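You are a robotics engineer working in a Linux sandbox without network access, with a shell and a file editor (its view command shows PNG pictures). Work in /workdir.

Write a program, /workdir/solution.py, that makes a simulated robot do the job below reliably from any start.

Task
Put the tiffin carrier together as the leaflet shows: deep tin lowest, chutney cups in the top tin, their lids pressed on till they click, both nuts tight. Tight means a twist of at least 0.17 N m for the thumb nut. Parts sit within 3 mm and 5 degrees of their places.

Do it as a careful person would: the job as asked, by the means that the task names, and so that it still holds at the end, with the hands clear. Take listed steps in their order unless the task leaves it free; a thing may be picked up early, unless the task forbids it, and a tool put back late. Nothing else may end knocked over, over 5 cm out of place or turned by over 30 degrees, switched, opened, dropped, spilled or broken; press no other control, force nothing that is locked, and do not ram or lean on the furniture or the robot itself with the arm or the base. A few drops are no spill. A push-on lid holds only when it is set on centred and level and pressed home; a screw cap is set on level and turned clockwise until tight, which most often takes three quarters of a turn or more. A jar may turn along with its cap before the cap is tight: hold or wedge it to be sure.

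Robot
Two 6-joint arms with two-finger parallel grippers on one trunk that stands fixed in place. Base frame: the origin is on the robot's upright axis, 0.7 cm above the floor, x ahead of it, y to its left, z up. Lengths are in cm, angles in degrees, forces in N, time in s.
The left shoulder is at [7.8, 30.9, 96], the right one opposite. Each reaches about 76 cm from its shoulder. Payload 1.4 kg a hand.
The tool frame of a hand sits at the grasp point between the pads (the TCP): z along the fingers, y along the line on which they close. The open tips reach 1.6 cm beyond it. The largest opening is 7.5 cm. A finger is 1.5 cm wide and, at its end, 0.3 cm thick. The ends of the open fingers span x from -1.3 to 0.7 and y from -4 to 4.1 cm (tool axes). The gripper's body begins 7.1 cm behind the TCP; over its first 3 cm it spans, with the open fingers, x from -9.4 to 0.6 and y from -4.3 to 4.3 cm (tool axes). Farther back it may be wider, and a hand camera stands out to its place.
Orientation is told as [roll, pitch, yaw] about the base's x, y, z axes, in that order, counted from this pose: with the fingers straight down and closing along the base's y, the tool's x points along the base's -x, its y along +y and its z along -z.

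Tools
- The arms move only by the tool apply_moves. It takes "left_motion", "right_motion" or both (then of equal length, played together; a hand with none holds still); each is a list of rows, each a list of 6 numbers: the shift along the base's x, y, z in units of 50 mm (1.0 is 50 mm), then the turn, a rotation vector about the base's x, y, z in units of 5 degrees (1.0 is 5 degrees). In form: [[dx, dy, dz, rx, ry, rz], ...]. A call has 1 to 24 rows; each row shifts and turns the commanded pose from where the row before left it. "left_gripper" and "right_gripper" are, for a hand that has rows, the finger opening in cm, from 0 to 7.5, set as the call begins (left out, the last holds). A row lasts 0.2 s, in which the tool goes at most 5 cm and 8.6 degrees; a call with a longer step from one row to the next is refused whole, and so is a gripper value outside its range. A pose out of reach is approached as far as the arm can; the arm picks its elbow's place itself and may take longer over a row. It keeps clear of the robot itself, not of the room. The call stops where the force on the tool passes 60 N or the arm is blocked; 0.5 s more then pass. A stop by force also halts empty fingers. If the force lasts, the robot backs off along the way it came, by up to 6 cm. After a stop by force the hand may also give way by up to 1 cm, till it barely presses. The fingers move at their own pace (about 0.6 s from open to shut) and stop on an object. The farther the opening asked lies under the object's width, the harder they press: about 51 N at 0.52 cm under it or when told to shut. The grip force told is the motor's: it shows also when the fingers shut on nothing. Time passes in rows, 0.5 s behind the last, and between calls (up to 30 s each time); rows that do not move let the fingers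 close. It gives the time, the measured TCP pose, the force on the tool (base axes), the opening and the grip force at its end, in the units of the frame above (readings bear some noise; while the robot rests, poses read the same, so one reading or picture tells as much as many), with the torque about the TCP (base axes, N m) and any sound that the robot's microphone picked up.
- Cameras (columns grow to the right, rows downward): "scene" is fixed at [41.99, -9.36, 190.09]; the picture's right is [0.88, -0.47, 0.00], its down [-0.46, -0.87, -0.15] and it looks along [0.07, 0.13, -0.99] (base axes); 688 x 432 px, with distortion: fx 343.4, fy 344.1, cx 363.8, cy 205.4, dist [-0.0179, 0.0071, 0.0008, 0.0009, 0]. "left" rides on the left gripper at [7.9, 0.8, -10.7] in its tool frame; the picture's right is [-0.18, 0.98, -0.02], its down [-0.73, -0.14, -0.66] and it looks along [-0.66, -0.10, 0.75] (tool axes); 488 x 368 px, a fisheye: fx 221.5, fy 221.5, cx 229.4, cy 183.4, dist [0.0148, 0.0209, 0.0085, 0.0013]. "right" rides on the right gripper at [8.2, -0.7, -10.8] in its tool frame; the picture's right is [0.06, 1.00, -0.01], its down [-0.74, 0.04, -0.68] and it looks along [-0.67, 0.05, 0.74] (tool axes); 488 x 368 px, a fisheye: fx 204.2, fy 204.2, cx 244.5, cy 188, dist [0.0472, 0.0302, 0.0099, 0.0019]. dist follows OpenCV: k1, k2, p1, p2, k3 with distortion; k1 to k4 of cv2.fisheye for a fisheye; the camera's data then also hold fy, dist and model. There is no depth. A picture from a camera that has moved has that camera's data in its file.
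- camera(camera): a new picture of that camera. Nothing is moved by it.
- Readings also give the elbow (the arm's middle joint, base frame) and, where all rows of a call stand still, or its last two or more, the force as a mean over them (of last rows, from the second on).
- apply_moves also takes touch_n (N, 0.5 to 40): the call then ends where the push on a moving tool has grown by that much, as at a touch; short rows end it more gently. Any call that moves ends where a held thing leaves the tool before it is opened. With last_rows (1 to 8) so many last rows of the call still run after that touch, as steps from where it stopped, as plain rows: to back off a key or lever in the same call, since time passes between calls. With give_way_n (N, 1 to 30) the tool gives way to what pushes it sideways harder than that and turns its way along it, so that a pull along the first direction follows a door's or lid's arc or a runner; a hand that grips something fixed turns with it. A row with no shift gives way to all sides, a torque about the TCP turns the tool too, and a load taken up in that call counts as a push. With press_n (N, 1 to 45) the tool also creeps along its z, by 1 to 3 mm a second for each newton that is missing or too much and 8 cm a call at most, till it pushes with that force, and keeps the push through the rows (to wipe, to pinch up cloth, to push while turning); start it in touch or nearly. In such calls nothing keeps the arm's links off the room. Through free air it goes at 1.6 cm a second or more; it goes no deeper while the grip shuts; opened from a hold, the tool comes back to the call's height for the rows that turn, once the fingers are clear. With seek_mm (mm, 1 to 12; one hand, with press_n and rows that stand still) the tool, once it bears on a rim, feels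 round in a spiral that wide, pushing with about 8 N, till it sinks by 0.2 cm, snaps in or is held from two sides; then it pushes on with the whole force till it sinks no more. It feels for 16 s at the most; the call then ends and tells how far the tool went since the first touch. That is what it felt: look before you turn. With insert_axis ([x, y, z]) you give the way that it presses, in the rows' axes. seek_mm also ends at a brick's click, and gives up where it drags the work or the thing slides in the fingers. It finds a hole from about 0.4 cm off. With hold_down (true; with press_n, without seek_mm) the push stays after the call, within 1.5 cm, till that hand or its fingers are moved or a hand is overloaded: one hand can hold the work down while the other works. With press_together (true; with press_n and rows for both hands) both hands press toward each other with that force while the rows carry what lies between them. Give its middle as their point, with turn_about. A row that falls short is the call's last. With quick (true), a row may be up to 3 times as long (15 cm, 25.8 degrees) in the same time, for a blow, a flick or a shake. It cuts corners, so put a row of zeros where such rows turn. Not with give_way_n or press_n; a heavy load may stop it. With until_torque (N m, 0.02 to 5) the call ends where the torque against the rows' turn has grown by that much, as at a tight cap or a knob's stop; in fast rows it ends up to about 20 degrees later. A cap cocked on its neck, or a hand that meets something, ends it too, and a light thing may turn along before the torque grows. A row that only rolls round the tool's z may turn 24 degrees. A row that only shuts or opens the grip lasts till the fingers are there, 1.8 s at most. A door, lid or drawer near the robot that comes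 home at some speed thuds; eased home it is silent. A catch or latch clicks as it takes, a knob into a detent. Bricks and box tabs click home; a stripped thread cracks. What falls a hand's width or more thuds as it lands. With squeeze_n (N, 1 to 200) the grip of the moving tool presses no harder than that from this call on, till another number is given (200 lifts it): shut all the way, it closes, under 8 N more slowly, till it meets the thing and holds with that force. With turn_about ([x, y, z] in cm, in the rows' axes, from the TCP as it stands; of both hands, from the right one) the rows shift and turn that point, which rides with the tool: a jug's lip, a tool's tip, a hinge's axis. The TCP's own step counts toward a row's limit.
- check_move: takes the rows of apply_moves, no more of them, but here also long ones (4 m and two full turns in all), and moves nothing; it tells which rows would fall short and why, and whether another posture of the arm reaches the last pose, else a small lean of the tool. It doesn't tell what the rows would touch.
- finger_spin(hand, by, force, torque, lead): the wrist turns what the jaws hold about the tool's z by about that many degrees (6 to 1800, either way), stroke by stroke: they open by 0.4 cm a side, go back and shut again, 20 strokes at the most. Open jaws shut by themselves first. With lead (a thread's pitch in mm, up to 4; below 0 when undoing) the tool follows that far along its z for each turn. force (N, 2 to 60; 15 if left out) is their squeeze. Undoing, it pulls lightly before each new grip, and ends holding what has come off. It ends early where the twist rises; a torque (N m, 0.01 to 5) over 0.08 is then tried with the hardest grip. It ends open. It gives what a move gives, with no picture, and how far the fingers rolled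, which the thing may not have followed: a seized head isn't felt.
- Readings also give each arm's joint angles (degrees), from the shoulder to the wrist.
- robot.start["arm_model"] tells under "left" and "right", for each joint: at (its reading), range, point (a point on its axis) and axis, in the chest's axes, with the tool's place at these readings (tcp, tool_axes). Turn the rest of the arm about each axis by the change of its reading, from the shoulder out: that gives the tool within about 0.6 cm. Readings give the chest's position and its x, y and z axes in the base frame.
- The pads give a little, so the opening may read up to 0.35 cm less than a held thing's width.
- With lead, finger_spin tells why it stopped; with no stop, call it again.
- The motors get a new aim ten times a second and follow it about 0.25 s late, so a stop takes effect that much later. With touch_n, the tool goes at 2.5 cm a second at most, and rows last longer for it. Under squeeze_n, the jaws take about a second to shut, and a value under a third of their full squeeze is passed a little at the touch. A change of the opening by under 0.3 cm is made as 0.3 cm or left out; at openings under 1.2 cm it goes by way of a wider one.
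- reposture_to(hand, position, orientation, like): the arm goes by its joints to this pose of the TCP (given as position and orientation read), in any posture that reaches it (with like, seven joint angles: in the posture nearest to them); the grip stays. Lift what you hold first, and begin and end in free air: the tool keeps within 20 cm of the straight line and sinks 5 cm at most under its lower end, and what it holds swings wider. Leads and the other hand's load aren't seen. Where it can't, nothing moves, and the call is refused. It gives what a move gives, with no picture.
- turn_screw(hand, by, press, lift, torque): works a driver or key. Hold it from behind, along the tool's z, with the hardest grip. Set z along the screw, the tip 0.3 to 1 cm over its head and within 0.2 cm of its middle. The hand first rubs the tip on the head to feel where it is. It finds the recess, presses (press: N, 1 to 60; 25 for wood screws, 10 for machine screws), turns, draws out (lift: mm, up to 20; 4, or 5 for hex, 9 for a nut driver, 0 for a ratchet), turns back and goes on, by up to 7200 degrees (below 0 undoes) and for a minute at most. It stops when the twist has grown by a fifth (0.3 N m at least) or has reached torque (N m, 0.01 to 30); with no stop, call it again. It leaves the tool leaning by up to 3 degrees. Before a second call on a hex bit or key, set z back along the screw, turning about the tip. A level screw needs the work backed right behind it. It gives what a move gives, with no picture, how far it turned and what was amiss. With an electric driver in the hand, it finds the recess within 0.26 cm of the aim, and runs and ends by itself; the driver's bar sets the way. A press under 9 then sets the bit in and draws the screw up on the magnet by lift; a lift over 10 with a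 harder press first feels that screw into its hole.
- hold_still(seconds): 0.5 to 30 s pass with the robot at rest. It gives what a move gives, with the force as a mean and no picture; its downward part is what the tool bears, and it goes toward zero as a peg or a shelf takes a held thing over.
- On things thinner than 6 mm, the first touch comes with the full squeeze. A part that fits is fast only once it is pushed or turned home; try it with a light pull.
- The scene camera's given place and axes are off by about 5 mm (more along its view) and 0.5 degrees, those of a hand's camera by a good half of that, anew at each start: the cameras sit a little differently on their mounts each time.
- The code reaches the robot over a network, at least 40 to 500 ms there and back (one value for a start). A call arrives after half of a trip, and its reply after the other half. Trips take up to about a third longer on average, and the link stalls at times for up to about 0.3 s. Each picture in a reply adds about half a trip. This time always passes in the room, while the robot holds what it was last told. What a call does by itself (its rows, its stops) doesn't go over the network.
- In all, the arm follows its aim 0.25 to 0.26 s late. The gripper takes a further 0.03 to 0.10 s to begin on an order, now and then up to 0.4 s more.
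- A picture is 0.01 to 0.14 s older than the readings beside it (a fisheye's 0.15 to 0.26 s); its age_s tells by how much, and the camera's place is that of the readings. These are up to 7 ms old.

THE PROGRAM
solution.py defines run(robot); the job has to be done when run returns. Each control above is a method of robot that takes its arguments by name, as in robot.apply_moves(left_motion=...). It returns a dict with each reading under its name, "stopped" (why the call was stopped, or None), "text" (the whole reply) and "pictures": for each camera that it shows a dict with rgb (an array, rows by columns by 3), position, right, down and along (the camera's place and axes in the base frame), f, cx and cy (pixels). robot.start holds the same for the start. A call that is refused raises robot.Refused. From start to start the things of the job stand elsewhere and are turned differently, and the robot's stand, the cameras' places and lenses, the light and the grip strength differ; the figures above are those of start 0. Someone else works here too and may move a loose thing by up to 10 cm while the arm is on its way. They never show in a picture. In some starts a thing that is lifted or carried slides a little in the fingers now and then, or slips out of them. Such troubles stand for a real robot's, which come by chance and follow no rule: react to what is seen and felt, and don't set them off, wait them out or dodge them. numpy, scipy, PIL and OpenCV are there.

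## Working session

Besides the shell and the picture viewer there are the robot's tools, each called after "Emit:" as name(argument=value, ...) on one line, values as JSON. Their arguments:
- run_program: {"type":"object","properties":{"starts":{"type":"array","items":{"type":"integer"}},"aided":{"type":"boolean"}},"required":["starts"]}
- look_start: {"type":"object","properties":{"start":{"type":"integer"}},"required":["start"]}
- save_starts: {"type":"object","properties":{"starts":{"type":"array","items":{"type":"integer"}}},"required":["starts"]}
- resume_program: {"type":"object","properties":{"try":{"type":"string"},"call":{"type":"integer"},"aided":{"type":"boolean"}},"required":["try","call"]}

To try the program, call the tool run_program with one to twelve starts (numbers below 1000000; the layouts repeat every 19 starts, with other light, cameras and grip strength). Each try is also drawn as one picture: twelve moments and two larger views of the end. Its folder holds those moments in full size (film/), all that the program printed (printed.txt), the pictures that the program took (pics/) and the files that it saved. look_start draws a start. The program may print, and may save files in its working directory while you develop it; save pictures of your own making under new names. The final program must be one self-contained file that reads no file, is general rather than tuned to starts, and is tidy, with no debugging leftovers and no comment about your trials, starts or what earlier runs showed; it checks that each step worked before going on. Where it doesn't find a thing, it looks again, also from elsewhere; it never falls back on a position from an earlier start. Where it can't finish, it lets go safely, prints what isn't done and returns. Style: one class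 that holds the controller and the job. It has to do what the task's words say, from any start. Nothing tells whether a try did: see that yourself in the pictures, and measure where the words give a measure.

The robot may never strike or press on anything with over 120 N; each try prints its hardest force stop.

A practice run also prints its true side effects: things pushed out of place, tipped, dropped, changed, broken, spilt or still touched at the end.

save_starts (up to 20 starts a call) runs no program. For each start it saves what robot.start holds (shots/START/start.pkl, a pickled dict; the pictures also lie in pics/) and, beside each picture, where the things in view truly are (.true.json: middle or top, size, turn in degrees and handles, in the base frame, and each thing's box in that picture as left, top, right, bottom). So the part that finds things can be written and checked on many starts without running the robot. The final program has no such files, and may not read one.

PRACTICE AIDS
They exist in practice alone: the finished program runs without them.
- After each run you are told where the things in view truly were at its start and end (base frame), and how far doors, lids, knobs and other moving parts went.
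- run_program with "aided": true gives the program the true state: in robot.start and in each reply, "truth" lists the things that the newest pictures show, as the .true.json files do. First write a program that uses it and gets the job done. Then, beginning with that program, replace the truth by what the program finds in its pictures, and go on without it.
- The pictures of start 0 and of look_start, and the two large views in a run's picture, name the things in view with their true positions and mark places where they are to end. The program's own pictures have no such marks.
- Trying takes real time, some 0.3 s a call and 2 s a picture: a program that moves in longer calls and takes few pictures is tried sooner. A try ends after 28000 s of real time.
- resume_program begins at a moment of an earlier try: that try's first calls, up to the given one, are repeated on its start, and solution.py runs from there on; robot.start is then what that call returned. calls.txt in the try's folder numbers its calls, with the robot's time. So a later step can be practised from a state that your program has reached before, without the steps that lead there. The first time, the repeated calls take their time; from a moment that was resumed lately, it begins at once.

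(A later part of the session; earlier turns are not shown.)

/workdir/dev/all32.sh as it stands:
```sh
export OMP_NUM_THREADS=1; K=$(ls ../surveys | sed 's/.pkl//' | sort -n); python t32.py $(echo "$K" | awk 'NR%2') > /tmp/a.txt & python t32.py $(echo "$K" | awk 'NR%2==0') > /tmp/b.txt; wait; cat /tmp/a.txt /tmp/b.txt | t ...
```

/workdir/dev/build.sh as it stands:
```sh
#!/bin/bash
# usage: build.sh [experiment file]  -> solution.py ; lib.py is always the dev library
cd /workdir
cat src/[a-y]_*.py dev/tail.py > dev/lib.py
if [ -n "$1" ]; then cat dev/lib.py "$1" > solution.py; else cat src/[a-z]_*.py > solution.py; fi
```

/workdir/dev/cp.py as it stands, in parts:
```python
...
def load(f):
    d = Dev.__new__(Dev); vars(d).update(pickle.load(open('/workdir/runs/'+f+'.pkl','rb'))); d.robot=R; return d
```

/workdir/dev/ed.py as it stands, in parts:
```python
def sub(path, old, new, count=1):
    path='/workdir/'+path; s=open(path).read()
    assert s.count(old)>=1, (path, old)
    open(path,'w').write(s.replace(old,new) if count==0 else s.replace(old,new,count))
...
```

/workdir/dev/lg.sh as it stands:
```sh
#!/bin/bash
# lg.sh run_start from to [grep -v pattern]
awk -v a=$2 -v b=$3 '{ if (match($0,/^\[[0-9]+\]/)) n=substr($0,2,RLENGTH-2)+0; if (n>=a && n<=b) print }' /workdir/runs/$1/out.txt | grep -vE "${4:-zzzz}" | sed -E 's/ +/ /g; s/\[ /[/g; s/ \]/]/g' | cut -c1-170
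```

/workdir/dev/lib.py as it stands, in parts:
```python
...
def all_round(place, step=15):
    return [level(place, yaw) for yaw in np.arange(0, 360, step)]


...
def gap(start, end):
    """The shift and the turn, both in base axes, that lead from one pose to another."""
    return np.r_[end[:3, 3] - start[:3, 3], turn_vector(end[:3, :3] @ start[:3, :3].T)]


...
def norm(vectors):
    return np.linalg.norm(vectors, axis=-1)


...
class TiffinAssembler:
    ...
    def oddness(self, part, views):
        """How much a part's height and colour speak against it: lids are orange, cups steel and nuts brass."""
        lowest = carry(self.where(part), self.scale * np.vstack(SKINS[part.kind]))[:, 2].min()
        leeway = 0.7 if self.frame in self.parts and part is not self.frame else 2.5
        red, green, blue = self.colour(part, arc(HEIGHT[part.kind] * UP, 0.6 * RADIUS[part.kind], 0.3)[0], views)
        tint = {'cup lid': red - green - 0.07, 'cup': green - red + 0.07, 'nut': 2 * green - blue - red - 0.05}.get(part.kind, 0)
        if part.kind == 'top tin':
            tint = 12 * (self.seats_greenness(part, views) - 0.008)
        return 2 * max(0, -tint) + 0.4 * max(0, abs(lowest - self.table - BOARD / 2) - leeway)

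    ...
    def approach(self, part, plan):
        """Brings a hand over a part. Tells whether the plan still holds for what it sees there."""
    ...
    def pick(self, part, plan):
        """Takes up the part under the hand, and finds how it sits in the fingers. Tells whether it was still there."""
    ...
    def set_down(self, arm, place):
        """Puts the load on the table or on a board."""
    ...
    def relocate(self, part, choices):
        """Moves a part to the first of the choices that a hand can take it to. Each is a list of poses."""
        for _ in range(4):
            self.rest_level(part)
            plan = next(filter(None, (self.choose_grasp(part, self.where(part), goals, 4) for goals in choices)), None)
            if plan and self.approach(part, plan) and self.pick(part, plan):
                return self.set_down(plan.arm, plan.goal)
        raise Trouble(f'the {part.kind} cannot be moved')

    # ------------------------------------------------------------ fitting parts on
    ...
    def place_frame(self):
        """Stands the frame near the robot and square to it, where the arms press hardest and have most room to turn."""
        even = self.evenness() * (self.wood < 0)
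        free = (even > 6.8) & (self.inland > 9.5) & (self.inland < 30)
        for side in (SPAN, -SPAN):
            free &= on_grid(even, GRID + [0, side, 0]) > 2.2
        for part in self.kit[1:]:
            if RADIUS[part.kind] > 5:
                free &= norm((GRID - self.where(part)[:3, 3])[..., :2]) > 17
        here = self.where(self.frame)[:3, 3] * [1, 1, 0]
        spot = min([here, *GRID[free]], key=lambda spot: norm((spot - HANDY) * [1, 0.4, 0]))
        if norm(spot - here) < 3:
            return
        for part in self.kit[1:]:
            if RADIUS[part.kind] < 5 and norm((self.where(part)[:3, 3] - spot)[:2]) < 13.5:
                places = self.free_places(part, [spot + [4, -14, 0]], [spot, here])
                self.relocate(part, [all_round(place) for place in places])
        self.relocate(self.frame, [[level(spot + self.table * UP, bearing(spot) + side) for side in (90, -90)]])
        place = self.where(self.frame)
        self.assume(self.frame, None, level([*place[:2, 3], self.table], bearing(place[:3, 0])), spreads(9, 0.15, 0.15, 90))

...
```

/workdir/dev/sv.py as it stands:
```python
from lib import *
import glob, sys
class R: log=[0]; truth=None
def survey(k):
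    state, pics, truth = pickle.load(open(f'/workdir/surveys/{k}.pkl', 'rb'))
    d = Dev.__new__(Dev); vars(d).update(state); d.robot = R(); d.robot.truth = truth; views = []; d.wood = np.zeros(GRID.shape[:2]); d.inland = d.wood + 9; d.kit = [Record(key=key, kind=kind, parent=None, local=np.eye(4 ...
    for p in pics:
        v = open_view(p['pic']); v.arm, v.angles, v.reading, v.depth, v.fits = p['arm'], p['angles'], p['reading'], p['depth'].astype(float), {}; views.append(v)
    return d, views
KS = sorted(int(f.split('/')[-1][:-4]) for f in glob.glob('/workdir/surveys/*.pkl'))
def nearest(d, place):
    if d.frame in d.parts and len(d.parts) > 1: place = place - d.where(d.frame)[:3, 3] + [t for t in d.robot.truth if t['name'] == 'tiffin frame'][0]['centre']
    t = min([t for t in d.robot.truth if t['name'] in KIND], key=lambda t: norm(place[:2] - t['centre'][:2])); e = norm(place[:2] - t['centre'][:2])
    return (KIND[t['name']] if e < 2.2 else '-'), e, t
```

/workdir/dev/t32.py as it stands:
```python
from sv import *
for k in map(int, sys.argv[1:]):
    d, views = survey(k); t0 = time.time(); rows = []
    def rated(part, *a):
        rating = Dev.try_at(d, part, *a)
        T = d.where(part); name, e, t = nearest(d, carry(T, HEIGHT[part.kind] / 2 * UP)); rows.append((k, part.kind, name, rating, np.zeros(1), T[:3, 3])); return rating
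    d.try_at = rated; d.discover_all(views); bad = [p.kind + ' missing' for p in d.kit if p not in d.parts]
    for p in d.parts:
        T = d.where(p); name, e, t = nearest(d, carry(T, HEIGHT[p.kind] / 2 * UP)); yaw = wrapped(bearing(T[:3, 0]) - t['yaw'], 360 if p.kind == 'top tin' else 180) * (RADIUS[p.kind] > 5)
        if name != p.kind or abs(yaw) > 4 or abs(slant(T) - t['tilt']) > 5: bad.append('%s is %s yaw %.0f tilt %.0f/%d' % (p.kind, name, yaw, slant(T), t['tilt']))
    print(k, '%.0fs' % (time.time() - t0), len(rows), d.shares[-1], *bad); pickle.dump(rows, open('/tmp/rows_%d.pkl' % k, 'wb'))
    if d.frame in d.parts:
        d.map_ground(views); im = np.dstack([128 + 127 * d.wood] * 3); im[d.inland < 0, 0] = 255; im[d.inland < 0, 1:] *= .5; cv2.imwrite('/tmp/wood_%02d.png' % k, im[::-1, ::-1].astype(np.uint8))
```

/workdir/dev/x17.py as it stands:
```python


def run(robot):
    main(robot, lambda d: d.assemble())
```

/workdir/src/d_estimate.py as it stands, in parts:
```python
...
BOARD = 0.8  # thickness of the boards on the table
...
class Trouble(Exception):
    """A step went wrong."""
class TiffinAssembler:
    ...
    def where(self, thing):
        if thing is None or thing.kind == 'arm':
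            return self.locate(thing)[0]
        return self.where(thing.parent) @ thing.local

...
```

```bash
cd /workdir/dev; cat ed.py; cat > e.py <<'EOF'
from ed import *
sub('g_survey', """        return 2 * max(0, -tint) + 0.4 * max(0, abs(lowest - self.table - BOARD / 2) - leeway)""",
"""        taken = any(norm(gap(self.where(part), self.where(other))[:3]) < 1.5
                    for other in self.parts if other.parent is None and other is not part)
        return taken + 2 * max(0, -tint) + 0.4 * max(0, abs(lowest - self.table - BOARD / 2) - leeway)""")
sub('g_survey', "How much a part's height and colour speak against it", "How much a part's place and colour speak against it")
sub('h_handle', '''Each is a list of poses."""''', '''Each is a list of poses.
        Tells whether there was one."""''')
sub('h_handle', """            if plan and self.approach(part, plan) and self.pick(part, plan):
                return self.set_down(plan.arm, plan.goal)
        raise Trouble(f'the {part.kind} cannot be moved')""",
"""            if plan and self.approach(part, plan) and self.pick(part, plan):
                self.set_down(plan.arm, plan.goal)
                return True
        return False""")
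sub('k_job', """                self.relocate(part, [all_round(place) for place in places])
""", """                if not self.relocate(part, [all_round(place) for place in places]):
                    return
""")
EOF
python e.py; cd ..; bash dev/build.sh dev/x17.py; cd dev; sed -i "s/cat \/tmp\/a.txt \/tmp\/b.txt |/cat \/tmp\/a.txt \/tmp\/b.txt | grep -v discover |/" all32.sh; OMP_NUM_THREADS=1 python t32.py 12 | grep nut
```

```text
def sub(path, old, new, count=1):
    path='/workdir/'+path; s=open(path).read()
    assert s.count(old)>=1, (path, old)
    open(path,'w').write(s.replace(old,new) if count==0 else s.replace(old,new,count))
def between(path, a, b, new):
    path='/workdir/'+path; s=open(path).read(); i=s.index(a); j=s.index(b,i+1) if b else len(s)
    open(path,'w').write(s[:i]+new+s[j:])
[0]   discover nut [ 61.92 -17.    74.29]
[0]   discover nut [ 61.86 -16.98  74.35]
12 29s 25 0.70/10331 cup lid is cup lid yaw 0 tilt 5/14 nut is nut yaw 0 tilt 5/0Traceback (most recent call last):
  File "/workdir/dev/e.py", line 2, in <module>
    sub('g_survey', """        return 2 * max(0, -tint) + 0.4 * max(0, abs(lowest - self.table - BOARD / 2) - leeway)""",
    ~~~^^^^^^^^^^^^^^^^^^^^^^^^^^^^^^^^^^^^^^^^^^^^^^^^^^^^^^^^^^^^^^^^^^^^^^^^^^^^^^^^^^^^^^^^^^^^^^^^^^^^^^^^^^^^^^^^^^
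    """        taken = any(norm(gap(self.where(part), self.where(other))[:3]) < 1.5
    ^^^^^^^^^^^^^^^^^^^^^^^^^^^^^^^^^^^^^^^^^^^^^^^^^^^^^^^^^^^^^^^^^^^^^^^^^^^^^^^
                        for other in self.parts if other.parent is None and other is not part)
                        ^^^^^^^^^^^^^^^^^^^^^^^^^^^^^^^^^^^^^^^^^^^^^^^^^^^^^^^^^^^^^^^^^^^^^^
            return taken + 2 * max(0, -tint) + 0.4 * max(0, abs(lowest - self.table - BOARD / 2) - leeway)""")
            ^^^^^^^^^^^^^^^^^^^^^^^^^^^^^^^^^^^^^^^^^^^^^^^^^^^^^^^^^^^^^^^^^^^^^^^^^^^^^^^^^^^^^^^^^^^^^^^^^^
  File "/workdir/dev/ed.py", line 2, in sub
    path='/workdir/'+path; s=open(path).read()
                             ~~~~^^^^^^
FileNotFoundError: [Errno 2] No such file or directory: '/workdir/g_survey'
```

```bash
cd /workdir/dev; sed -i "s#path='/workdir/'+path;#path='/workdir/'+(path if '/' in path else 'src/'+path+'.py');#" ed.py; python e.py; cd ..; bash dev/build.sh dev/x17.py; cd dev; OMP_NUM_THREADS=1 python t32.py 12 | grep nut; python - <<'EOF'
import json,glob
for f in sorted(glob.glob('/workdir/shots/12/pics/*scene*.true.json')):
    d=json.load(open(f)); d=d if isinstance(d,list) else d.get('things',d)
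    for t in d:
        if 'nut' in t['name']: print(t)
EOF
```

```text
[0]   discover nut [ 61.92 -17.    74.29]
[0]   discover nut [ 53.38 -33.51  73.7 ]
12 29s 25 0.69/10231 cup lid is cup lid yaw 0 tilt 5/14 nut is nut yaw 0 tilt 1/36
{'name': 'thumb nut', 'centre': [53.3, -33.7, 74.6], 'size': [2.5, 2.5, 1.3], 'yaw': -25.0, 'tilt': 36, 'foot_top_z': [73.1, 76.1], 'box': [446, 239, 454, 248]}
{'name': 'thumb nut', 'centre': [61.7, -17.3, 75.2], 'size': [2.5, 2.5, 1.3], 'yaw': 136.0, 'tilt': 0, 'foot_top_z': [74.6, 75.9], 'box': [389, 201, 398, 210]}
```

```bash
cd /workdir; cp dev/lib.py dev/libs/lib029.py; (nohup bash -c 'for i in $(seq 1 200); do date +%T; free -m | sed -n 2p; uptime; sleep 60; done' > /tmp/mem.txt 2>&1 &); df -h /workdir | tail -1
```

```text
/dev/vda        252G  2.9G   79G   4% /
```

Emit:
run_program(starts=[39,40,41,42,47,50,52,53], aided=true)

```text
start 39: the program ran to its end; ended at 3605 s after 2837 calls; force stops 0; side effects: none; picture: runs/029_start39/film.png
truly, at the start (base frame, cm): tiffin frame middle [59.0, -10.8, 81.7], turned -91.0 degrees; deep tiffin tin middle [52.9, 6.2, 77.3], turned 41.0 degrees; shallow tiffin tin middle [55.2, 23.2, 76.4], turned 164.0 degrees; top tiffin tin middle [69.1, 5.9, 77.0], turned -54.0 degrees; tiffin lid middle [74.4, 24.2, 75.7], turned 174.0 degrees; tiffin handle middle [45.9, -35.9, 76.9], turned -71.0 degrees; chutney cup middle [68.9, -47.7, 75.2], turned 124.0 degrees; chutney cup middle [43.8, -18.1, 75.2], turned 96.0 degrees; chutney cup middle [40.5, -29.7, 75.6], turned 105.0 degrees; cup lid middle [43.7, -10.7, 74.0], turned -135.0 degrees; cup lid middle [53.6, -30.5, 74.9], turned -15.0 degrees; cup lid middle [36.6, -40.6, 74.0], turned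 179.0 degrees; thumb nut middle [52.8, -39.8, 75.1], turned 148.0 degrees; thumb nut middle [57.5, -28.1, 75.1], turned -51.0 degrees
truly, at the end (base frame, cm): tiffin frame middle [52.7, -11.4, 81.7], turned -123.0 degrees; deep tiffin tin middle [52.8, -11.5, 77.4], turned 57.0 degrees; shallow tiffin tin middle [52.7, -11.5, 81.7], turned 57.0 degrees; top tiffin tin middle [52.7, -11.5, 85.8], turned -123.0 degrees; tiffin lid middle [52.7, -11.6, 89.0], turned 89.0 degrees; tiffin handle middle [52.8, -11.4, 91.1], turned 57.0 degrees; thumb nut middle [56.5, -5.6, 89.6], turned -85.0 degrees; thumb nut middle [48.9, -17.3, 89.6], turned 12.0 degrees
truly, parts that move: brown carton left bottom flap turns from 90 (shut) to 0 (open) degrees: 0 at the start, 0 to 0 on the way, 0 at the end; brown carton right bottom flap turns from 90 (shut) to 0 (open) degrees: -0 at the start, -0 to -0 on the way, -0 at the end; brown carton back wall turns from 90 (shut) to 0 (open) degrees: 178 at the start, 178 to 178 on the way, 178 at the end; brown carton back bottom flap turns from 90 (shut) to 0 (open) degrees: 0 at the start, 0 to 0 on the way, 0 at the end
 hand can hold the carrier
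[2836] STEP 18 empty_hands [] t=3598
[2837] CHECKPOINT 18
Not done: tightening the right nut
[2837] real 5976 s, cpu 237 s

start 40: the program ran to its end; ended at 3322 s after 2738 calls; force stops 0; side effects: none; picture: runs/029_start40/film.png
truly, at the start (base frame, cm): tiffin frame middle [48.5, -3.9, 82.1], turned -106.0 degrees; deep tiffin tin middle [45.0, 34.0, 77.4], turned 138.0 degrees; shallow tiffin tin middle [43.4, 12.7, 76.5], turned -38.0 degrees; top tiffin tin middle [61.0, 12.0, 77.1], turned -52.0 degrees; tiffin lid middle [60.6, 28.0, 75.8], turned -50.0 degrees; tiffin handle middle [57.4, -28.3, 77.1], turned 81.0 degrees; chutney cup middle [34.1, -33.3, 76.1], turned 169.0 degrees; chutney cup middle [37.8, -17.8, 76.1], turned 15.0 degrees; chutney cup middle [35.6, -4.1, 75.4], turned -35.0 degrees; cup lid middle [49.9, -21.7, 75.0], turned -66.0 degrees; cup lid middle [47.3, -27.6, 75.0], turned 152.0 degrees; cup lid middle [42.9, -39.6, 74.7], turned 69.0 degrees; thumb nut middle [32.0, -44.0, 74.4], turned 172.0 degrees; thumb nut middle [33.3, -25.1, 74.5], turned -139.0 degrees; cup board middle [47.7, -27.9, 74.1], turned -97.0 degrees; tin board middle [54.4, 20.6, 74.1], turned -97.0 degrees
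truly, at the end (base frame, cm): tiffin frame middle [43.4, -4.7, 82.1], turned -109.0 degrees; deep tiffin tin middle [43.4, -4.7, 77.7], turned 71.0 degrees; shallow tiffin tin middle [43.4, -4.7, 82.2], turned -109.0 degrees; top tiffin tin middle [43.4, -4.7, 86.4], turned -110.0 degrees; tiffin lid middle [43.4, -4.7, 89.8], turned -109.0 degrees; tiffin handle middle [43.5, -4.6, 91.9], turned 70.0 degrees; thumb nut middle [45.8, 2.2, 90.4], turned -175.0 degrees; thumb nut middle [41.0, -11.5, 90.4], turned 10.0 degrees; cup board middle [47.7, -27.9, 74.1], turned -97.0 degrees
.5] 
[2731] CHECKPOINT 17
[2731] STEP 18 empty_hands [] t=3305
[2738] CHECKPOINT 18
The tiffin carrier is put together.
[2738] real 6186 s, cpu 247 s

start 41: the program ran to its end; ended at 2617 s after 2109 calls; force stops 0; side effects: none; picture: runs/029_start41/film.png
truly, at the start (base frame, cm): tiffin frame middle [52.5, 3.6, 81.6], turned -75.0 degrees; deep tiffin tin middle [42.5, 24.5, 77.3], turned 19.0 degrees; shallow tiffin tin middle [58.5, 44.6, 76.4], turned -5.0 degrees; top tiffin tin middle [57.2, 26.1, 77.0], turned -36.0 degrees; tiffin lid middle [36.4, 39.3, 75.7], turned 154.0 degrees; tiffin handle middle [66.8, -15.7, 76.9], turned 104.0 degrees; chutney cup middle [70.5, -29.0, 75.2], turned 10.0 degrees; chutney cup middle [60.4, -8.4, 76.0], turned 175.0 degrees; chutney cup middle [57.0, -32.9, 75.2], turned -165.0 degrees; cup lid middle [40.6, -8.5, 74.1], turned -172.0 degrees; cup lid middle [55.8, -19.2, 74.9], turned 21.0 degrees; cup lid middle [50.0, -12.2, 74.9], turned 109.0 degrees; thumb nut middle [51.0, -30.1, 74.5], turned -148.0 degrees; thumb nut middle [43.1, -1.9, 74.3], turned 6.0 degrees; cup board middle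 [59.1, -17.3, 74.1], turned -79.0 degrees; tin board middle [48.2, 32.7, 74.1], turned -81.0 degrees
truly, at the end (base frame, cm): tiffin frame middle [45.7, -0.1, 81.6], turned -103.0 degrees; deep tiffin tin middle [45.6, -0.2, 77.4], turned -103.0 degrees; shallow tiffin tin middle [45.6, -0.1, 81.7], turned -103.0 degrees; top tiffin tin middle [45.6, -0.1, 85.7], turned -103.0 degrees; tiffin lid middle [45.7, -0.2, 88.9], turned 77.0 degrees; tiffin handle middle [45.7, -0.1, 91.0], turned 77.0 degrees; thumb nut middle [44.1, -6.8, 89.4], turned -57.0 degrees; thumb nut middle [47.2, 6.6, 89.6], turned -33.0 degrees; tin board middle [48.2, 32.7, 74.1], turned -81.0 degrees
truly, parts that move: brown carton back bottom flap turns from 90 (shut) to 0 (open) degrees: 0 at the start, 0 to 0 on the way, 0 at the end
.4] 
[2102] CHECKPOINT 17
[2102] STEP 18 empty_hands [] t=2596
[2109] CHECKPOINT 18
The tiffin carrier is put together.
[2109] real 4612 s, cpu 180 s

start 42: the program ran to its end; ended at 3303 s after 3111 calls; force stops 0; side effects: none; picture: runs/029_start42/film.png
truly, at the start (base frame, cm): tiffin frame middle [48.8, -5.3, 81.9], turned -118.0 degrees; deep tiffin tin middle [42.3, 38.6, 77.5], turned 100.0 degrees; shallow tiffin tin middle [54.7, 21.3, 76.7], turned -39.0 degrees; top tiffin tin middle [41.9, 19.0, 77.3], turned 99.0 degrees; tiffin lid middle [67.5, 40.3, 75.7], turned 73.0 degrees; tiffin handle middle [59.7, -35.2, 77.2], turned -93.0 degrees; chutney cup middle [39.0, 3.6, 75.6], turned -124.0 degrees; chutney cup middle [43.2, -22.1, 76.3], turned -152.0 degrees; chutney cup middle [34.6, -5.7, 75.6], turned 100.0 degrees; cup lid middle [34.6, -16.0, 74.5], turned 165.0 degrees; cup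 lid middle [48.9, -26.9, 75.3], turned -1.0 degrees; cup lid middle [44.3, -37.4, 75.3], turned 66.0 degrees; thumb nut middle [60.5, -18.7, 75.5], turned 107.0 degrees; thumb nut middle [36.2, -38.7, 74.8], turned -34.0 degrees; cup board middle [49.9, -28.0, 74.4], turned -95.0 degrees; tin board middle [50.2, 28.2, 74.4], turned -95.0 degrees
truly, at the end (base frame, cm): tiffin frame middle [42.4, -3.4, 81.9], turned -95.0 degrees; deep tiffin tin middle [42.4, -3.5, 77.7], turned -96.0 degrees; shallow tiffin tin middle [42.4, -3.4, 82.0], turned -96.0 degrees; top tiffin tin middle [42.4, -3.4, 85.9], turned -96.0 degrees; tiffin lid middle [42.4, -3.4, 89.0], turned 84.0 degrees; tiffin handle middle [42.5, -3.4, 91.0], turned -95.0 degrees; thumb nut middle [41.7, -10.2, 89.6], turned 110.0 degrees; thumb nut middle [43.0, 3.3, 89.6], turned 20.0 degrees; cup board middle [50.0, -28.0, 74.4], turned -96.0 degrees; tin board middle [50.2, 28.2, 74.4], turned -95.0 degrees
truly, parts that move: brown carton back wall turns from 90 (shut) to 0 (open) degrees: 178 at the start, 178 to 178 on the way, 178 at the end; brown carton back bottom flap turns from 90 (shut) to 0 (open) degrees: 0 at the start, 0 to 0 on the way, 0 at the end
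.5] 
[3105] CHECKPOINT 17
[3105] STEP 18 empty_hands [] t=3286
[3111] CHECKPOINT 18
The tiffin carrier is put together.
[3111] real 5881 s, cpu 286 s

start 47: the program ran to its end; ended at 3180 s after 3057 calls; force stops 0; side effects: none; picture: runs/029_start47/film.png
truly, at the start (base frame, cm): tiffin frame middle [63.2, -1.7, 81.5], turned -80.0 degrees; deep tiffin tin middle [53.2, 18.6, 77.0], turned -40.0 degrees; shallow tiffin tin middle [53.5, 38.4, 76.1], turned -100.0 degrees; top tiffin tin middle [70.6, 15.2, 76.7], turned -54.0 degrees; tiffin lid middle [74.5, 34.5, 75.4], turned -93.0 degrees; tiffin handle middle [65.1, -25.1, 76.6], turned 84.0 degrees; chutney cup middle [53.1, -17.1, 75.6], turned -41.0 degrees; chutney cup middle [49.1, -42.1, 74.8], turned -20.0 degrees; chutney cup middle [48.8, -7.5, 74.8], turned 118.0 degrees; cup lid middle [40.5, -21.7, 73.7], turned -46.0 degrees; cup lid middle [53.7, -25.9, 74.5], turned -172.0 degrees; cup lid middle [60.2, -42.6, 73.7], turned -34.0 degrees; thumb nut middle [46.7, 4.5, 73.9], turned -125.0 degrees; thumb nut middle [45.2, -28.2, 74.7], turned 94.0 degrees; tin board middle [64.4, 23.8, 73.7], turned -99.0 degrees
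truly, at the end (base frame, cm): tiffin frame middle [52.8, -4.1, 81.5], turned -108.0 degrees; deep tiffin tin middle [52.8, -4.1, 77.1], turned -108.0 degrees; shallow tiffin tin middle [52.8, -4.1, 81.6], turned -108.0 degrees; top tiffin tin middle [52.7, -4.0, 85.8], turned -108.0 degrees; tiffin lid middle [52.8, -4.0, 89.1], turned -108.0 degrees; tiffin handle middle [52.8, -4.0, 91.3], turned 72.0 degrees; thumb nut middle [55.0, 2.8, 89.7], turned 114.0 degrees; thumb nut middle [50.6, -10.9, 89.7], turned -29.0 degrees
truly, parts that move: brown carton back bottom flap turns from 90 (shut) to 0 (open) degrees: 0 at the start, 0 to 0 on the way, 0 at the end
.1] 
[3051] CHECKPOINT 17
[3051] STEP 18 empty_hands [] t=3165
[3057] CHECKPOINT 18
The tiffin carrier is put together.
[3057] real 5920 s, cpu 215 s

start 50: the program ran to its end; ended at 3551 s after 3286 calls; force stops 0; side effects: none; picture: runs/029_start50/film.png
truly, at the start (base frame, cm): tiffin frame middle [59.7, 4.0, 81.7], turned -81.0 degrees; deep tiffin tin middle [54.5, 20.6, 77.2], turned -123.0 degrees; shallow tiffin tin middle [53.4, 34.4, 76.4], turned 167.0 degrees; top tiffin tin middle [68.4, 19.8, 77.0], turned -51.0 degrees; tiffin lid middle [70.0, 34.4, 75.7], turned -51.0 degrees; tiffin handle middle [66.3, -23.1, 77.0], turned 82.0 degrees; chutney cup middle [38.6, -20.2, 75.2], turned 49.0 degrees; chutney cup middle [50.2, -30.2, 76.1], turned 61.0 degrees; chutney cup middle [41.4, -9.8, 75.2], turned 81.0 degrees; cup lid middle [48.6, 4.0, 74.1], turned -79.0 degrees; cup lid middle [52.7, -18.6, 75.0], turned -36.0 degrees; cup lid middle [40.2, -29.0, 74.6], turned -66.0 degrees; thumb nut middle [53.4, -33.4, 74.5], turned -29.0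 degrees; thumb nut middle [61.7, -17.3, 75.2], turned 136.0 degrees; tin board middle [61.9, 27.9, 74.1], turned -96.0 degrees
truly, at the end (base frame, cm): tiffin frame middle [50.5, 0.4, 81.7], turned -85.0 degrees; deep tiffin tin middle [50.5, 0.4, 77.4], turned -85.0 degrees; shallow tiffin tin middle [50.6, 0.4, 81.8], turned 95.0 degrees; top tiffin tin middle [50.6, 0.5, 85.8], turned -85.0 degrees; tiffin lid middle [50.6, 0.5, 89.0], turned -85.0 degrees; tiffin handle middle [50.6, 0.4, 91.0], turned 95.0 degrees; thumb nut middle [49.9, 7.3, 89.6], turned 87.0 degrees; thumb nut middle [51.2, -6.4, 89.5], turned -50.0 degrees
truly, parts that move: brown carton back bottom flap turns from 90 (shut) to 0 (open) degrees: 0 at the start, 0 to 0 on the way, 0 at the end
.3] 
[3280] CHECKPOINT 17
[3280] STEP 18 empty_hands [] t=3537
[3286] CHECKPOINT 18
The tiffin carrier is put together.
[3286] real 6727 s, cpu 235 s

start 52: the program ran to its end; ended at 3362 s after 3007 calls; force stops 0; side effects: none; picture: runs/029_start52/film.png
truly, at the start (base frame, cm): tiffin frame middle [52.7, -3.6, 81.5], turned -72.0 degrees; deep tiffin tin middle [43.9, 16.4, 77.0], turned 116.0 degrees; shallow tiffin tin middle [45.9, 31.6, 76.2], turned 55.0 degrees; top tiffin tin middle [61.5, 14.4, 76.7], turned -50.0 degrees; tiffin lid middle [64.5, 28.4, 75.5], turned -58.0 degrees; tiffin handle middle [55.0, -27.3, 76.6], turned 66.0 degrees; chutney cup middle [33.5, -16.8, 75.4], turned 92.0 degrees; chutney cup middle [46.0, -17.8, 75.7], turned 38.0 degrees; chutney cup middle [29.2, -30.2, 75.0], turned -103.0 degrees; cup lid middle [37.7, -8.6, 73.9], turned -56.0 degrees; cup lid middle [41.4, -25.8, 74.6], turned 40.0 degrees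; cup lid middle [45.6, -43.0, 73.9], turned -43.0 degrees; thumb nut middle [51.2, -21.1, 74.9], turned -16.0 degrees; thumb nut middle [30.8, -42.6, 74.1], turned -45.0 degrees; cup board middle [46.2, -27.0, 73.8], turned -99.0 degrees; tin board middle [54.2, 23.0, 73.8], turned -95.0 degrees
truly, at the end (base frame, cm): tiffin frame middle [42.7, -6.7, 81.5], turned -120.0 degrees; deep tiffin tin middle [42.7, -6.7, 77.2], turned 60.0 degrees; shallow tiffin tin middle [42.7, -6.6, 81.6], turned -120.0 degrees; top tiffin tin middle [42.7, -6.7, 85.6], turned -120.0 degrees; tiffin lid middle [42.7, -6.7, 88.8], turned -120.0 degrees; tiffin handle middle [42.7, -6.6, 90.9], turned 60.0 degrees; thumb nut middle [39.2, -12.7, 89.4], turned 41.0 degrees; cup board middle [46.2, -27.0, 73.8], turned -99.0 degrees
 hand can hold the carrier
[3006] STEP 18 empty_hands [] t=3354
[3007] CHECKPOINT 18
Not done: tightening the right nut
[3007] real 6325 s, cpu 252 s

start 53: the program ran to its end; ended at 3467 s after 2983 calls; force stops 0; side effects: none; picture: runs/029_start53/film.png
truly, at the start (base frame, cm): tiffin frame middle [50.8, -9.0, 81.8], turned -90.0 degrees; deep tiffin tin middle [45.5, 10.5, 77.5], turned -17.0 degrees; shallow tiffin tin middle [54.5, 31.9, 76.5], turned -2.0 degrees; top tiffin tin middle [62.3, 6.5, 77.2], turned -58.0 degrees; tiffin lid middle [71.4, 26.5, 75.7], turned -96.0 degrees; tiffin handle middle [54.5, -35.7, 77.2], turned 78.0 degrees; chutney cup middle [32.3, -22.6, 76.0], turned 151.0 degrees; chutney cup middle [41.2, -10.7, 75.5], turned -129.0 degrees; chutney cup middle [35.6, -33.0, 76.3], turned -77.0 degrees; cup lid middle [27.8, -45.7, 74.4], turned 5.0 degrees; cup lid middle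 [45.4, -30.2, 75.2], turned 145.0 degrees; cup lid middle [39.3, -41.9, 75.2], turned -175.0 degrees; thumb nut middle [50.6, -29.4, 75.4], turned 60.0 degrees; thumb nut middle [51.3, -22.7, 75.4], turned 64.0 degrees; cup board middle [45.3, -32.4, 74.4], turned -103.0 degrees; tin board middle [56.8, 15.3, 74.4], turned -103.0 degrees
truly, at the end (base frame, cm): tiffin frame middle [42.7, -6.4, 81.8], turned -116.0 degrees; deep tiffin tin middle [42.8, -6.4, 77.7], turned -116.0 degrees; shallow tiffin tin middle [42.7, -6.4, 81.9], turned -116.0 degrees; top tiffin tin middle [42.8, -6.3, 85.9], turned -116.0 degrees; tiffin lid middle [42.7, -6.4, 89.0], turned -116.0 degrees; tiffin handle middle [42.7, -6.3, 91.0], turned 64.0 degrees; thumb nut middle [39.7, -12.5, 89.5], turned -115.0 degrees; thumb nut middle [45.7, -0.3, 89.6], turned -4.0 degrees; cup board middle [45.3, -32.4, 74.4], turned -103.0 degrees
truly, parts that move: brown carton back bottom flap turns from 90 (shut) to 0 (open) degrees: 0 at the start, 0 to 0 on the way, 0 at the end; brown carton back wall turns from 90 (shut) to 0 (open) degrees: 178 at the start, 178 to 178 on the way, 178 at the end
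.2] 
[2976] CHECKPOINT 17
[2976] STEP 18 empty_hands [] t=3447
[2983] CHECKPOINT 18
The tiffin carrier is put together.
[2983] real 5991 s, cpu 210 s
```

```bash
cd /workdir; awk 'NR%3==2{print $3}' /tmp/mem.txt | sort -n | tail -1; awk 'NR%3==0' /tmp/mem.txt | awk 'NR%20==0' | cut -c40-; for d in runs/029_*; do echo "== $d"; grep -E 'Setback|!!|FIND|Error|Not done' $d/out.txt | cut -c1-150 | uniq -c | head -20; grep STEP $d/out.txt | awk '{printf "%s%s ", $1, $3}'; echo; done
```

```text
2836
rage: 0.56, 0.88, 1.16
rage: 0.42, 0.51, 0.72
rage: 0.23, 0.17, 0.38
rage: 0.22, 0.16, 0.24
rage: 0.32, 0.22, 0.17
== runs/029_start39
      1 [1020]  !! None heard: snap
      1 [1115]  !! None heard: snap
      1 [1208]  !! None heard: snap
      1 Setback: the tiffin lid does not go into its place
      1 [1788] FIND AGAIN nut
      1 Setback: the fingers slipped off a nut
      1 Setback: the right arm was stopped: out of reach
      6 Setback: no hand can hold the carrier
      1 Not done: tightening the right nut
[0]1 [37]2 [194]3 [310]4 [581]5 [664]6 [736]7 [859]8 [932]9 [1023]10 [1118]11 [1211]12 [1701]13 [1772]14 [2010]15 [2343]16 [2661]17 [2836]18 
== runs/029_start40
      1 Setback: the shallow tin does not go into its place
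      1 [1194]  !! None heard: snap
      1 [1483]  !! None heard: snap
      1 [1577]  !! None heard: snap
      1 Setback: the nut does not sit right
[0]1 [37]2 [195]3 [291]4 [776]5 [857]6 [930]7 [1026]8 [1101]9 [1197]10 [1486]11 [1580]12 [1650]13 [1723]14 [1956]15 [2502]16 [2664]17 [2731]18 
== runs/029_start41
      1 [143] FIND AGAIN nut
      1 [905]  !! None heard: snap
      1 [1021]  !! None heard: snap
      1 [1159]  !! None heard: snap
[0]1 [37]2 [255]3 [403]4 [516]5 [601]6 [671]7 [742]8 [815]9 [908]10 [1024]11 [1162]12 [1238]13 [1311]14 [1517]15 [1930]16 [2046]17 [2102]18 
== runs/029_start42
      1 [226]  !! stopped in row 7 (left hand): the held thing left the tool; the commanded pose is now the measured one stopped in row 7 (left hand): the hel
      1 Setback: the left arm was stopped: stopped in row 7 (left hand): the held thing left the tool; the commanded pose is now the measured one
      1 [272] FIND AGAIN deep tin
      1 [859]  !! None heard: snap
      2 Setback: the cup lid does not go into its place
      1 [1985]  !! None heard: snap
      1 [2081]  !! None heard: snap
      1 [2089] FIND AGAIN tiffin lid
[0]1 [37]2 [194]3 [372]4 [464]5 [546]6 [620]7 [686]8 [760]9 [862]10 [1988]11 [2084]12 [2210]13 [2286]14 [2508]15 [2872]16 [3045]17 [3105]18 
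== runs/029_start47
      1 Setback: the top tin does not go into its place
      1 Setback: the cup lid does not go into its place
      1 [1817]  !! None heard: snap
      1 [1918]  !! None heard: snap
      1 [1948]  !! stopped in row 11 (right hand): the held thing left the tool; the commanded pose is now the measured one heard: thud | stopped in row 11 (r
      1 Setback: the right arm was stopped: stopped in row 11 (right hand): the held thing left the tool; the commanded pose is now the measured one
      1 [2081]  !! None heard: snap
      1 Setback: the left arm was stopped: out of reach
[0]1 [39]2 [190]3 [288]4 [480]5 [1056]6 [1128]7 [1201]8 [1272]9 [1820]10 [1921]11 [2084]12 [2157]13 [2237]14 [2540]15 [2868]16 [2990]17 [3051]18 
== runs/029_start50
      1 Setback: the top tin does not go into its place
      1 [1459]  !! None heard: snap
      1 Setback: the cup lid does not go into its place
      1 [1975]  !! None heard: snap
      1 [2075]  !! None heard: snap
      2 Setback: the right arm was stopped: out of reach
[0]1 [37]2 [142]3 [266]4 [481]5 [999]6 [1072]7 [1146]8 [1220]9 [1462]10 [1978]11 [2078]12 [2154]13 [2230]14 [2442]15 [3040]16 [3220]17 [3280]18 
== runs/029_start52
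      1 [206] FIND AGAIN frame
      1 Setback: the shallow tin does not go into its place
      1 Setback: the left arm finds no free path
      1 [1535]  !! None heard: snap
      1 [1661]  !! None heard: snap
      1 [1766]  !! None heard: snap
      1 Setback: the left arm was stopped: out of reach
      6 Setback: no hand can hold the carrier
      1 Not done: tightening the right nut
[0]1 [39]2 [304]3 [582]4 [1041]5 [1129]6 [1202]7 [1273]8 [1435]9 [1538]10 [1664]11 [1769]12 [1843]13 [1915]14 [2173]15 [2582]16 [2832]17 [3006]18 
== runs/029_start53
      1 Setback: the deep tin does not go into its place
      1 Setback: the shallow tin does not go into its place
      1 [1718]  !! None heard: snap
      1 [1984]  !! None heard: snap
      1 [2086]  !! None heard: snap
[0]1 [37]2 [137]3 [706]4 [1149]5 [1255]6 [1322]7 [1390]8 [1462]9 [1721]10 [1987]11 [2089]12 [2163]13 [2235]14 [2456]15 [2775]16 [2917]17 [2976]18 
```

```bash
cd /workdir; dev/lg.sh 029_start39 1211 1310 | cut -c1-130; echo ...; dev/lg.sh 029_start39 1580 1701 'follow (cup|nut|handle)' | cut -c1-130
```

```text
[1211] CHECKPOINT 11
[1211] STEP 12 thread ['tiffin lid'] t=1366
[1211] plan tiffin lid 2 left cost 3.3 tilt 54 0.2s
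[1216] follow tiffin lid 0.61/370 0.64/376 moved [-0.08 0.04 0.11] [-0.1 0.1 -1.] 
[1223] lower 0.28 of 0.00 in 7 calls miss [-0.13 -0.18] lag [-0.03 -0.05 -0.1]
[1225] follow tiffin lid 0.50/488 0.56/470 0.52/493 moved [-0.05 0.03 0.1] [0.1 -0.2 1.1] 
[1231] lower -0.02 of 0.00 in 6 calls miss [0.07 0.08] lag [0.18 0.14 0.37]
[1236] lower 0.06 of 0.00 in 5 calls miss [-0. 0.03] lag [0.15 0.14 0.43]
[1237] shut 2.01 59.0
[1240] follow tiffin lid 0.51/300 0.41/191 moved [0.09 -0.13 -0.05] [0.3 4.8 -0.2] 
[1246] follow tiffin lid 0.27/716 0.31/509 0.40/622 0.43/458 moved [0.22 0.34 -0.85] [3.5 0.6 -6.9] 
[1246] follow frame 0.64/1392 0.64/1528 moved [-0.03 -0.02 -0.] [-0. -0. -0.3] 
[1247] lower 0.39 of 0.00 in 1 calls miss [-0.32 0.43 0.57 0.22] lag [-0.09 0.24 -1.21]
[1250] follow tiffin lid 0.41/725 0.44/646 0.37/509 0.34/500 moved [-0.02 -0.24 0.05] [1.6 0.7 1.8] 
[1250] follow frame 0.64/1376 0.64/1358 moved [-0.01 -0.02 -0.] [0. -0. -0.] 
[1262] lower -0.35 of 1.48 in 12 calls miss [0.12 0.01 0.15 0.] lag [0.06 0.03 0.07]
[1265] follow frame 0.61/1220 0.63/1177 moved [0.03 0.02 -0.] [0. -0. -0.] 
[1265] follow tiffin lid 0.37/429 0.34/611 0.34/631 moved [-0.08 0.08 0.04] [-0.4 -0.4 -0.] 
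[1265] seat error tiffin lid [0.18 1.81] z/s 15.85
[1265] tiffin lid true [49.4, -10.5, 91.6] 85.0 10 err [0.32 0.27 -1.06] yaw -5.8 tilt 1.0
[1265] frame true [49.6, -10.7, 81.7] -100.0 0 err [0.29 0.46 -0.24] yaw -0.6 tilt 0.1
[1266] lower 0.35 of 0.00 in 0 calls miss [-0.42 0.24 -0.41 0.24] lag [-0.19 0.22 -1.57]
[1269] follow tiffin lid 0.35/468 0.34/601 0.33/648 0.31/470 moved [-0.04 -0.02 0.03] [-0.2 0. -0.1] 
[1269] follow frame 0.63/1301 0.63/1270 moved [0. -0.01 -0.] [0. -0. -0.1] 
[1273] lower -1.39 of 1.48 in 4 calls miss [0.1 -0.12 0.07 -0.11] lag [-0.1 0.11 -0.28]
[1276] follow frame 0.67/1431 0.64/1438 moved [-0.01 -0. -0.] [-0. -0. 0.2] 
[1276] follow tiffin lid 0.35/454 0.35/446 0.36/461 moved [-0.03 -0.02 0.02] [-0.2 0.1 -0.1] 
[1276] seat error tiffin lid [0.17 2.84] z/s 16.88
[1276] tiffin lid true [49.6, -10.6, 92.5] 85.0 10 err [0.28 0.21 -0.93] yaw -5.9 tilt 0.8
[1276] frame true [49.6, -10.7, 81.7] -100.0 0 err [0.29 0.44 -0.24] yaw -0.5 tilt 0.1
[1283] lower 0.09 of 0.00 in 6 calls miss [0.02 0.11 -0.03 0.12] lag [-0.18 0.19 -0.39]
[1286] follow tiffin lid 0.37/453 0.40/415 0.43/709 0.33/626 moved [-0.41 -0.18 -0.04] [0.8 0.8 -6.7] 
[1286] follow frame 0.63/1341 0.63/1345 moved [-0. -0.02 -0.] [0. -0. -0.] 
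[1302] lower 0.83 of 1.48 in 16 calls miss [0.15 -0.21 0.1 -0.2] lag [0.01 0.16 0.23]
[1305] follow frame 0.56/1124 0.56/1126 moved [-0.04 0. 0.] [0. -0. 0.1] 
[1305] follow tiffin lid 0.26/367 0.31/309 0.37/352 moved [0.22 0.59 -0.48] [1.6 -4.8 -6.5] 
[1305] seat error tiffin lid [1.12 0.3] z/s 14.12
[1305] tiffin lid true [50.1, -10.3, 90.3] 92.0 10 err [0.04 0.29 -1.5] yaw -18.9 tilt 5.7
[1305] frame true [49.6, -10.7, 81.7] -100.0 0 err [0.25 0.43 -0.24] yaw -0.4 tilt 0.1
[1306] lower 0.55 of 0.00 in 0 calls miss [-0.5 0.57 0.99 0.19] lag [-0.09 0.24 -1.37]
[1309] follow tiffin lid 0.30/736 0.43/732 0.51/712 0.52/697 moved [0.36 -0.19 0.54] [-2.3 4. -6.3] 
[1309] follow frame 0.63/1396 0.61/1364 moved [0.01 -0.01 -0.] [0. -0. -0.2] 
...
[1585] lower 0.05 of 1.50 in 14 calls miss [0.11 0.04] lag [0.28 0.19 0.95]
[1590] follow tiffin lid 0.29/225 0.29/258 0.28/514 moved [0. 0. 0.] [0. 0. 0.] 
[1626] follow frame 0.59/5989 0.60/5974 moved [-0.06 0.02 -0.01] [-0. -0. 0.3] 
[1626] follow tiffin lid 0.18/1620 0.42/1573 moved [-1.25 0.41 -0.11] [-0.9 -1.2 0.2] 
[1626] plan tiffin lid 2 left cost 2.4 tilt 37 0.1s
[1630] follow tiffin lid 0.44/422 0.44/420 0.45/423 moved [-0.01 -0.01 0.02] [0.2 -0. -0.] 
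[1637] lower 0.00 of 0.00 in 7 calls miss [-0.02 -0.03] lag [0.11 0.13 0.02]
[1639] follow tiffin lid 0.42/488 0.43/496 0.43/487 moved [-0.03 -0.03 0.01] [0.1 0.2 -0.] 
[1645] lower -0.02 of 0.00 in 6 calls miss [0.12 -0.06] lag [0.1 0.01 0.12]
[1649] lower 0.09 of 0.00 in 4 calls miss [-0.11 0.01] lag [-0.09 -0.01 -0.13]
[1650] shut 2.01 59.2
[1653] follow tiffin lid 0.31/484 0.31/485 0.34/415 0.33/482 moved [0.02 0.12 0.09] [0.1 0.2 -4.1] 
[1658] follow tiffin lid 0.38/690 0.37/689 0.37/690 0.37/688 moved [-0.01 0.02 -0.02] [-0. -0.3 0.] 
[1658] follow frame 0.60/1245 0.59/1236 moved [-0.01 -0.02 -0.] [0. -0. 0.] 
[1662] lower 0.10 of 0.00 in 4 calls miss [-0.06 0.1 -0.09 0.11] lag [-0.17 0.3 -0.81]
[1665] follow tiffin lid 0.39/651 0.37/657 0.38/656 0.37/656 moved [0.03 -0.02 -0.01] [0. 0. 0.] 
[1665] follow frame 0.55/1134 0.55/1139 moved [0.01 0. -0.] [0. -0. 0.] 
[1690] lower 1.35 of 1.48 in 25 calls miss [0.17 -0.15 0.19 -0.16] lag [-0.08 0.08 0.01]
[1693] follow frame 0.56/1175 0.54/1191 moved [0.03 -0.03 -0.] [0. 0. 0.] 
[1693] follow tiffin lid 0.44/569 0.42/572 0.41/571 moved [-0.02 0.01 0.01] [0.4 0.4 0.] 
[1693] seat error tiffin lid [0.24 0.01] z/s 14.08
[1693] tiffin lid true [49.6, -10.9, 89.1] 112.0 1 err [0.35 0.44 -0.33] yaw -32.6 tilt 0.4
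[1693] frame true [49.6, -10.7, 81.7] -100.0 0 err [0.25 0.42 -0.25] yaw -0.4 tilt 0.1
[1700] follow frame 0.48/1380 0.49/1355 0.49/1368 moved [0.01 -0.03 -0.] [0. 0. 0.1] 
[1700] follow tiffin lid 0.37/570 0.37/577 0.38/589 0.38/595 moved [-0.01 -0.01 0.01] [-0.1 -0.3 -0.] 
[1700] seat error tiffin lid [0.17 0.07] z/s 14.09
[1700] tiffin lid true [49.6, -10.9, 89.1] 112.0 1 err [0.27 0.44 -0.32] yaw -32.4 tilt 1.0
[1700] frame true [49.6, -10.7, 81.7] -100.0 0 err [0.25 0.39 -0.25] yaw -0.2 tilt 0.1
[1700] seat error tiffin lid [0.17 0.07] z/s 14.09
[1700] tiffin lid true [49.6, -10.9, 89.1] 112.0 1 err [0.27 0.44 -0.32] yaw -32.4 tilt 1.0
[1700] frame true [49.6, -10.7, 81.7] -100.0 0 err [0.25 0.39 -0.25] yaw -0.2 tilt 0.1
[1701] CHECKPOINT 12
[1701] STEP 13 thread ['handle'] t=1893
[1701] plan handle 5 right cost 1.8 tilt 25 0.0s
```

```bash
cd /workdir/dev; cat mont.py; cat replay.py; cat case.py; cat t41.py
```

```text
import sys
from PIL import Image
def mont(files, out, cols=2, scale=1.5, crop=None):
    ims=[Image.open(f).convert('RGB') for f in files]
    if crop: ims=[i.crop(crop) for i in ims]
    ims=[i.resize((int(i.width*scale),int(i.height*scale)),Image.BICUBIC) for i in ims]
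    w=max(i.width for i in ims);h=max(i.height for i in ims)
    W=Image.new('RGB',(w*cols,h*((len(ims)+cols-1)//cols)))
    for k,i in enumerate(ims): W.paste(i,(w*(k%cols),h*(k//cols)))
    W.save(out)
if __name__=='__main__':
    out,cols,scale=sys.argv[1],int(sys.argv[2]),float(sys.argv[3])
    a=sys.argv[4:];crop=None
    if ',' in a[0]: crop=tuple(map(int,a[0].split(',')));a=a[1:]
    mont(a,out,cols,scale,crop)
"""replay.py RUN STAGE LASTCALL : replays with the run's own code and dumps every follow() as a case"""
import sys,re,glob,pickle,importlib,os,cv2,copy
sys.path.insert(0,'/workdir/dev/libs')
class Done(BaseException): pass
class Replay:
    Refused=ZeroDivisionError
    def __init__(s,run,at,last):
        s.all=pickle.load(open(f'/workdir/runs/{run}/log.pkl','rb')); s.log=s.all[:at+1]; s.last=min(last,len(s.all)-1)
        pics=sorted([f for f in glob.glob(f'/workdir/runs/{run}/pics/*.png') if '/000_' not in f[-16:]],key=lambda f:int(os.path.basename(f).split('_')[0]))
        s.pics=dict(zip([i for i,e in enumerate(s.all) if e[0]=='camera'],pics)); s.start=s.all[0][2]
        s.truth=([e[2]['truth'] for e in s.log if 'truth' in e[2]] or [None])[-1]
    def __getattr__(s,name):
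        def call(**kw):
            i=len(s.log)
            if i>s.last: raise Done
            e=s.all[i]; assert e[0]==name,(i,e[0],name); s.log.append(e); rep=copy.deepcopy(e[2])
            if name=='camera': rep['pictures'][kw['camera']]['rgb']=cv2.imread(s.pics[i])[...,::-1].copy()
            if 'truth' in rep: s.truth=rep['truth']
            return rep
        return call
def setup(run,first,last,L=None):
    L=L or importlib.import_module('lib'+run[:3])
    cps=[(int(a),b) for a,b in re.findall(r'\[(\d+)\] CHECKPOINT (\w+)',open(f'/workdir/runs/{run}/out.txt').read()) if int(a)<=first]
    if not cps: d=L.Dev(Replay(run,0,last))
    else:
        at,stage=cps[-1]
        d=L.Dev.__new__(L.Dev); vars(d).update(pickle.load(open(f'/workdir/runs/{run}/cp_{stage}.pkl','rb'))); d.robot=Replay(run,at,last); d.stage=stage
    d.save_overlays=False
    return L,d
if __name__=='__main__':
    run,first,last=sys.argv[1],int(sys.argv[2]),int(sys.argv[3])
    L,d=setup(run,first,last); old=L.Dev.follow; L.Dev.say=lambda *a:None
    def follow(self,part,views,slacks,*a):
        i=len(self.robot.log)-1
        if i>=first and len(views)<4 and (len(sys.argv)<5 or re.search(sys.argv[4],part.kind)):
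            state={k:v for k,v in vars(self).items() if k not in('robot','pending','wood','inland')}
            keep=[a.surfaces for a in self.arms]
            for a_ in self.arms: a_.surfaces={}
            vs=[(v.i,self.robot.pics[v.i],list(self.robot.log[v.i][2]['pictures'].values())[0],v.arm,getattr(v,'angles',0),getattr(v,'reading',0),v.depth.astype('float16')) for v in views]
            truth=[t for v in views for t in self.robot.log[v.i][2].get('truth',[])]
            pickle.dump((state,part,vs,slacks,truth),open(f'/workdir/cases/{run}_{i:04d}_{part.kind.replace(" ","")}.pkl','wb'))
            for a_,k in zip(self.arms,keep): a_.surfaces=k
        return old(self,part,views,slacks,*a)
    L.Dev.follow=follow
    try: d.assemble()
    except Done: pass
from lib import *
import glob
class R: log=[0]; truth=None
def case(f):
    state,part,vs,slacks,truth=pickle.load(open(f if f[0]=='/' else glob.glob('/workdir/cases/'+f+'*')[0],'rb'))
    d=Dev.__new__(Dev); vars(d).update(state); d.robot=R(); d.robot.truth=truth; views=[]
    for i,png,pic,arm,angles,reading,depth in vs:
        v=open_view({**pic,'rgb':cv2.imread(png)[...,::-1].copy()}); v.i,v.arm,v.angles,v.reading,v.depth,v.fits=i,arm,angles,reading,depth.astype(float),{}; views.append(v)
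    return d,part,views,slacks
def draw(d,views,parts,out='/tmp/m.png',sc=4,size=130,cols=2,dots=True):
    ims=[]
    for v in views:
        cam=d.locate_camera(v)[0]; im=cv2.resize(v.rgb,None,fx=sc,fy=sc,interpolation=cv2.INTER_CUBIC); v.clear=v.lit; allp=[]
        for p in parts:
            fr=inverse(cam)@d.where(p); e=d.visible_edges(v,p); px=project(v,carry(fr,d.scale*e.points)); allp.append(project(v,carry(fr,[HEIGHT[p.kind]/2*UP])))
            for q in px if dots else (): cv2.circle(im,tuple(np.round((q+.5)*sc-.5).astype(int).tolist()),1,(255,0,0),-1)
        c=(np.vstack(allp).mean(0)*sc).astype(int); h=size*sc//2; im=np.pad(im,((h,h),(h,h),(0,0))); c=c.clip(0,[v.rgb.shape[1]*sc,v.rgb.shape[0]*sc]); ims.append(im[c[1]:c[1]+2*h,c[0]:c[0]+2*h])
    if out: save(ims,out,cols)
    return ims
def save(ims,out='/tmp/m.png',cols=2):
    ims=ims+[0*ims[0]]*(-len(ims)%cols); cv2.imwrite(out,np.vstack([np.hstack(ims[i:i+cols]) for i in range(0,len(ims),cols)])[...,::-1])
from case import *
import sys
ims=[]
for f in sys.argv[3:]:
    d,p,vs,sl=case(f); d.follow(p,vs,sl); d.report([p]); ims+=draw(d,vs,[p],None,int(sys.argv[1]),int(sys.argv[2]))
save(ims,cols=3)
```

```bash
cd /workdir/runs/029_start39; python ../../dev/mont.py /tmp/m.png 2 0.8 ov_1225.jpg ov_1240.jpg ov_1245.jpg ov_1246.jpg
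```

```text
(no output)
```

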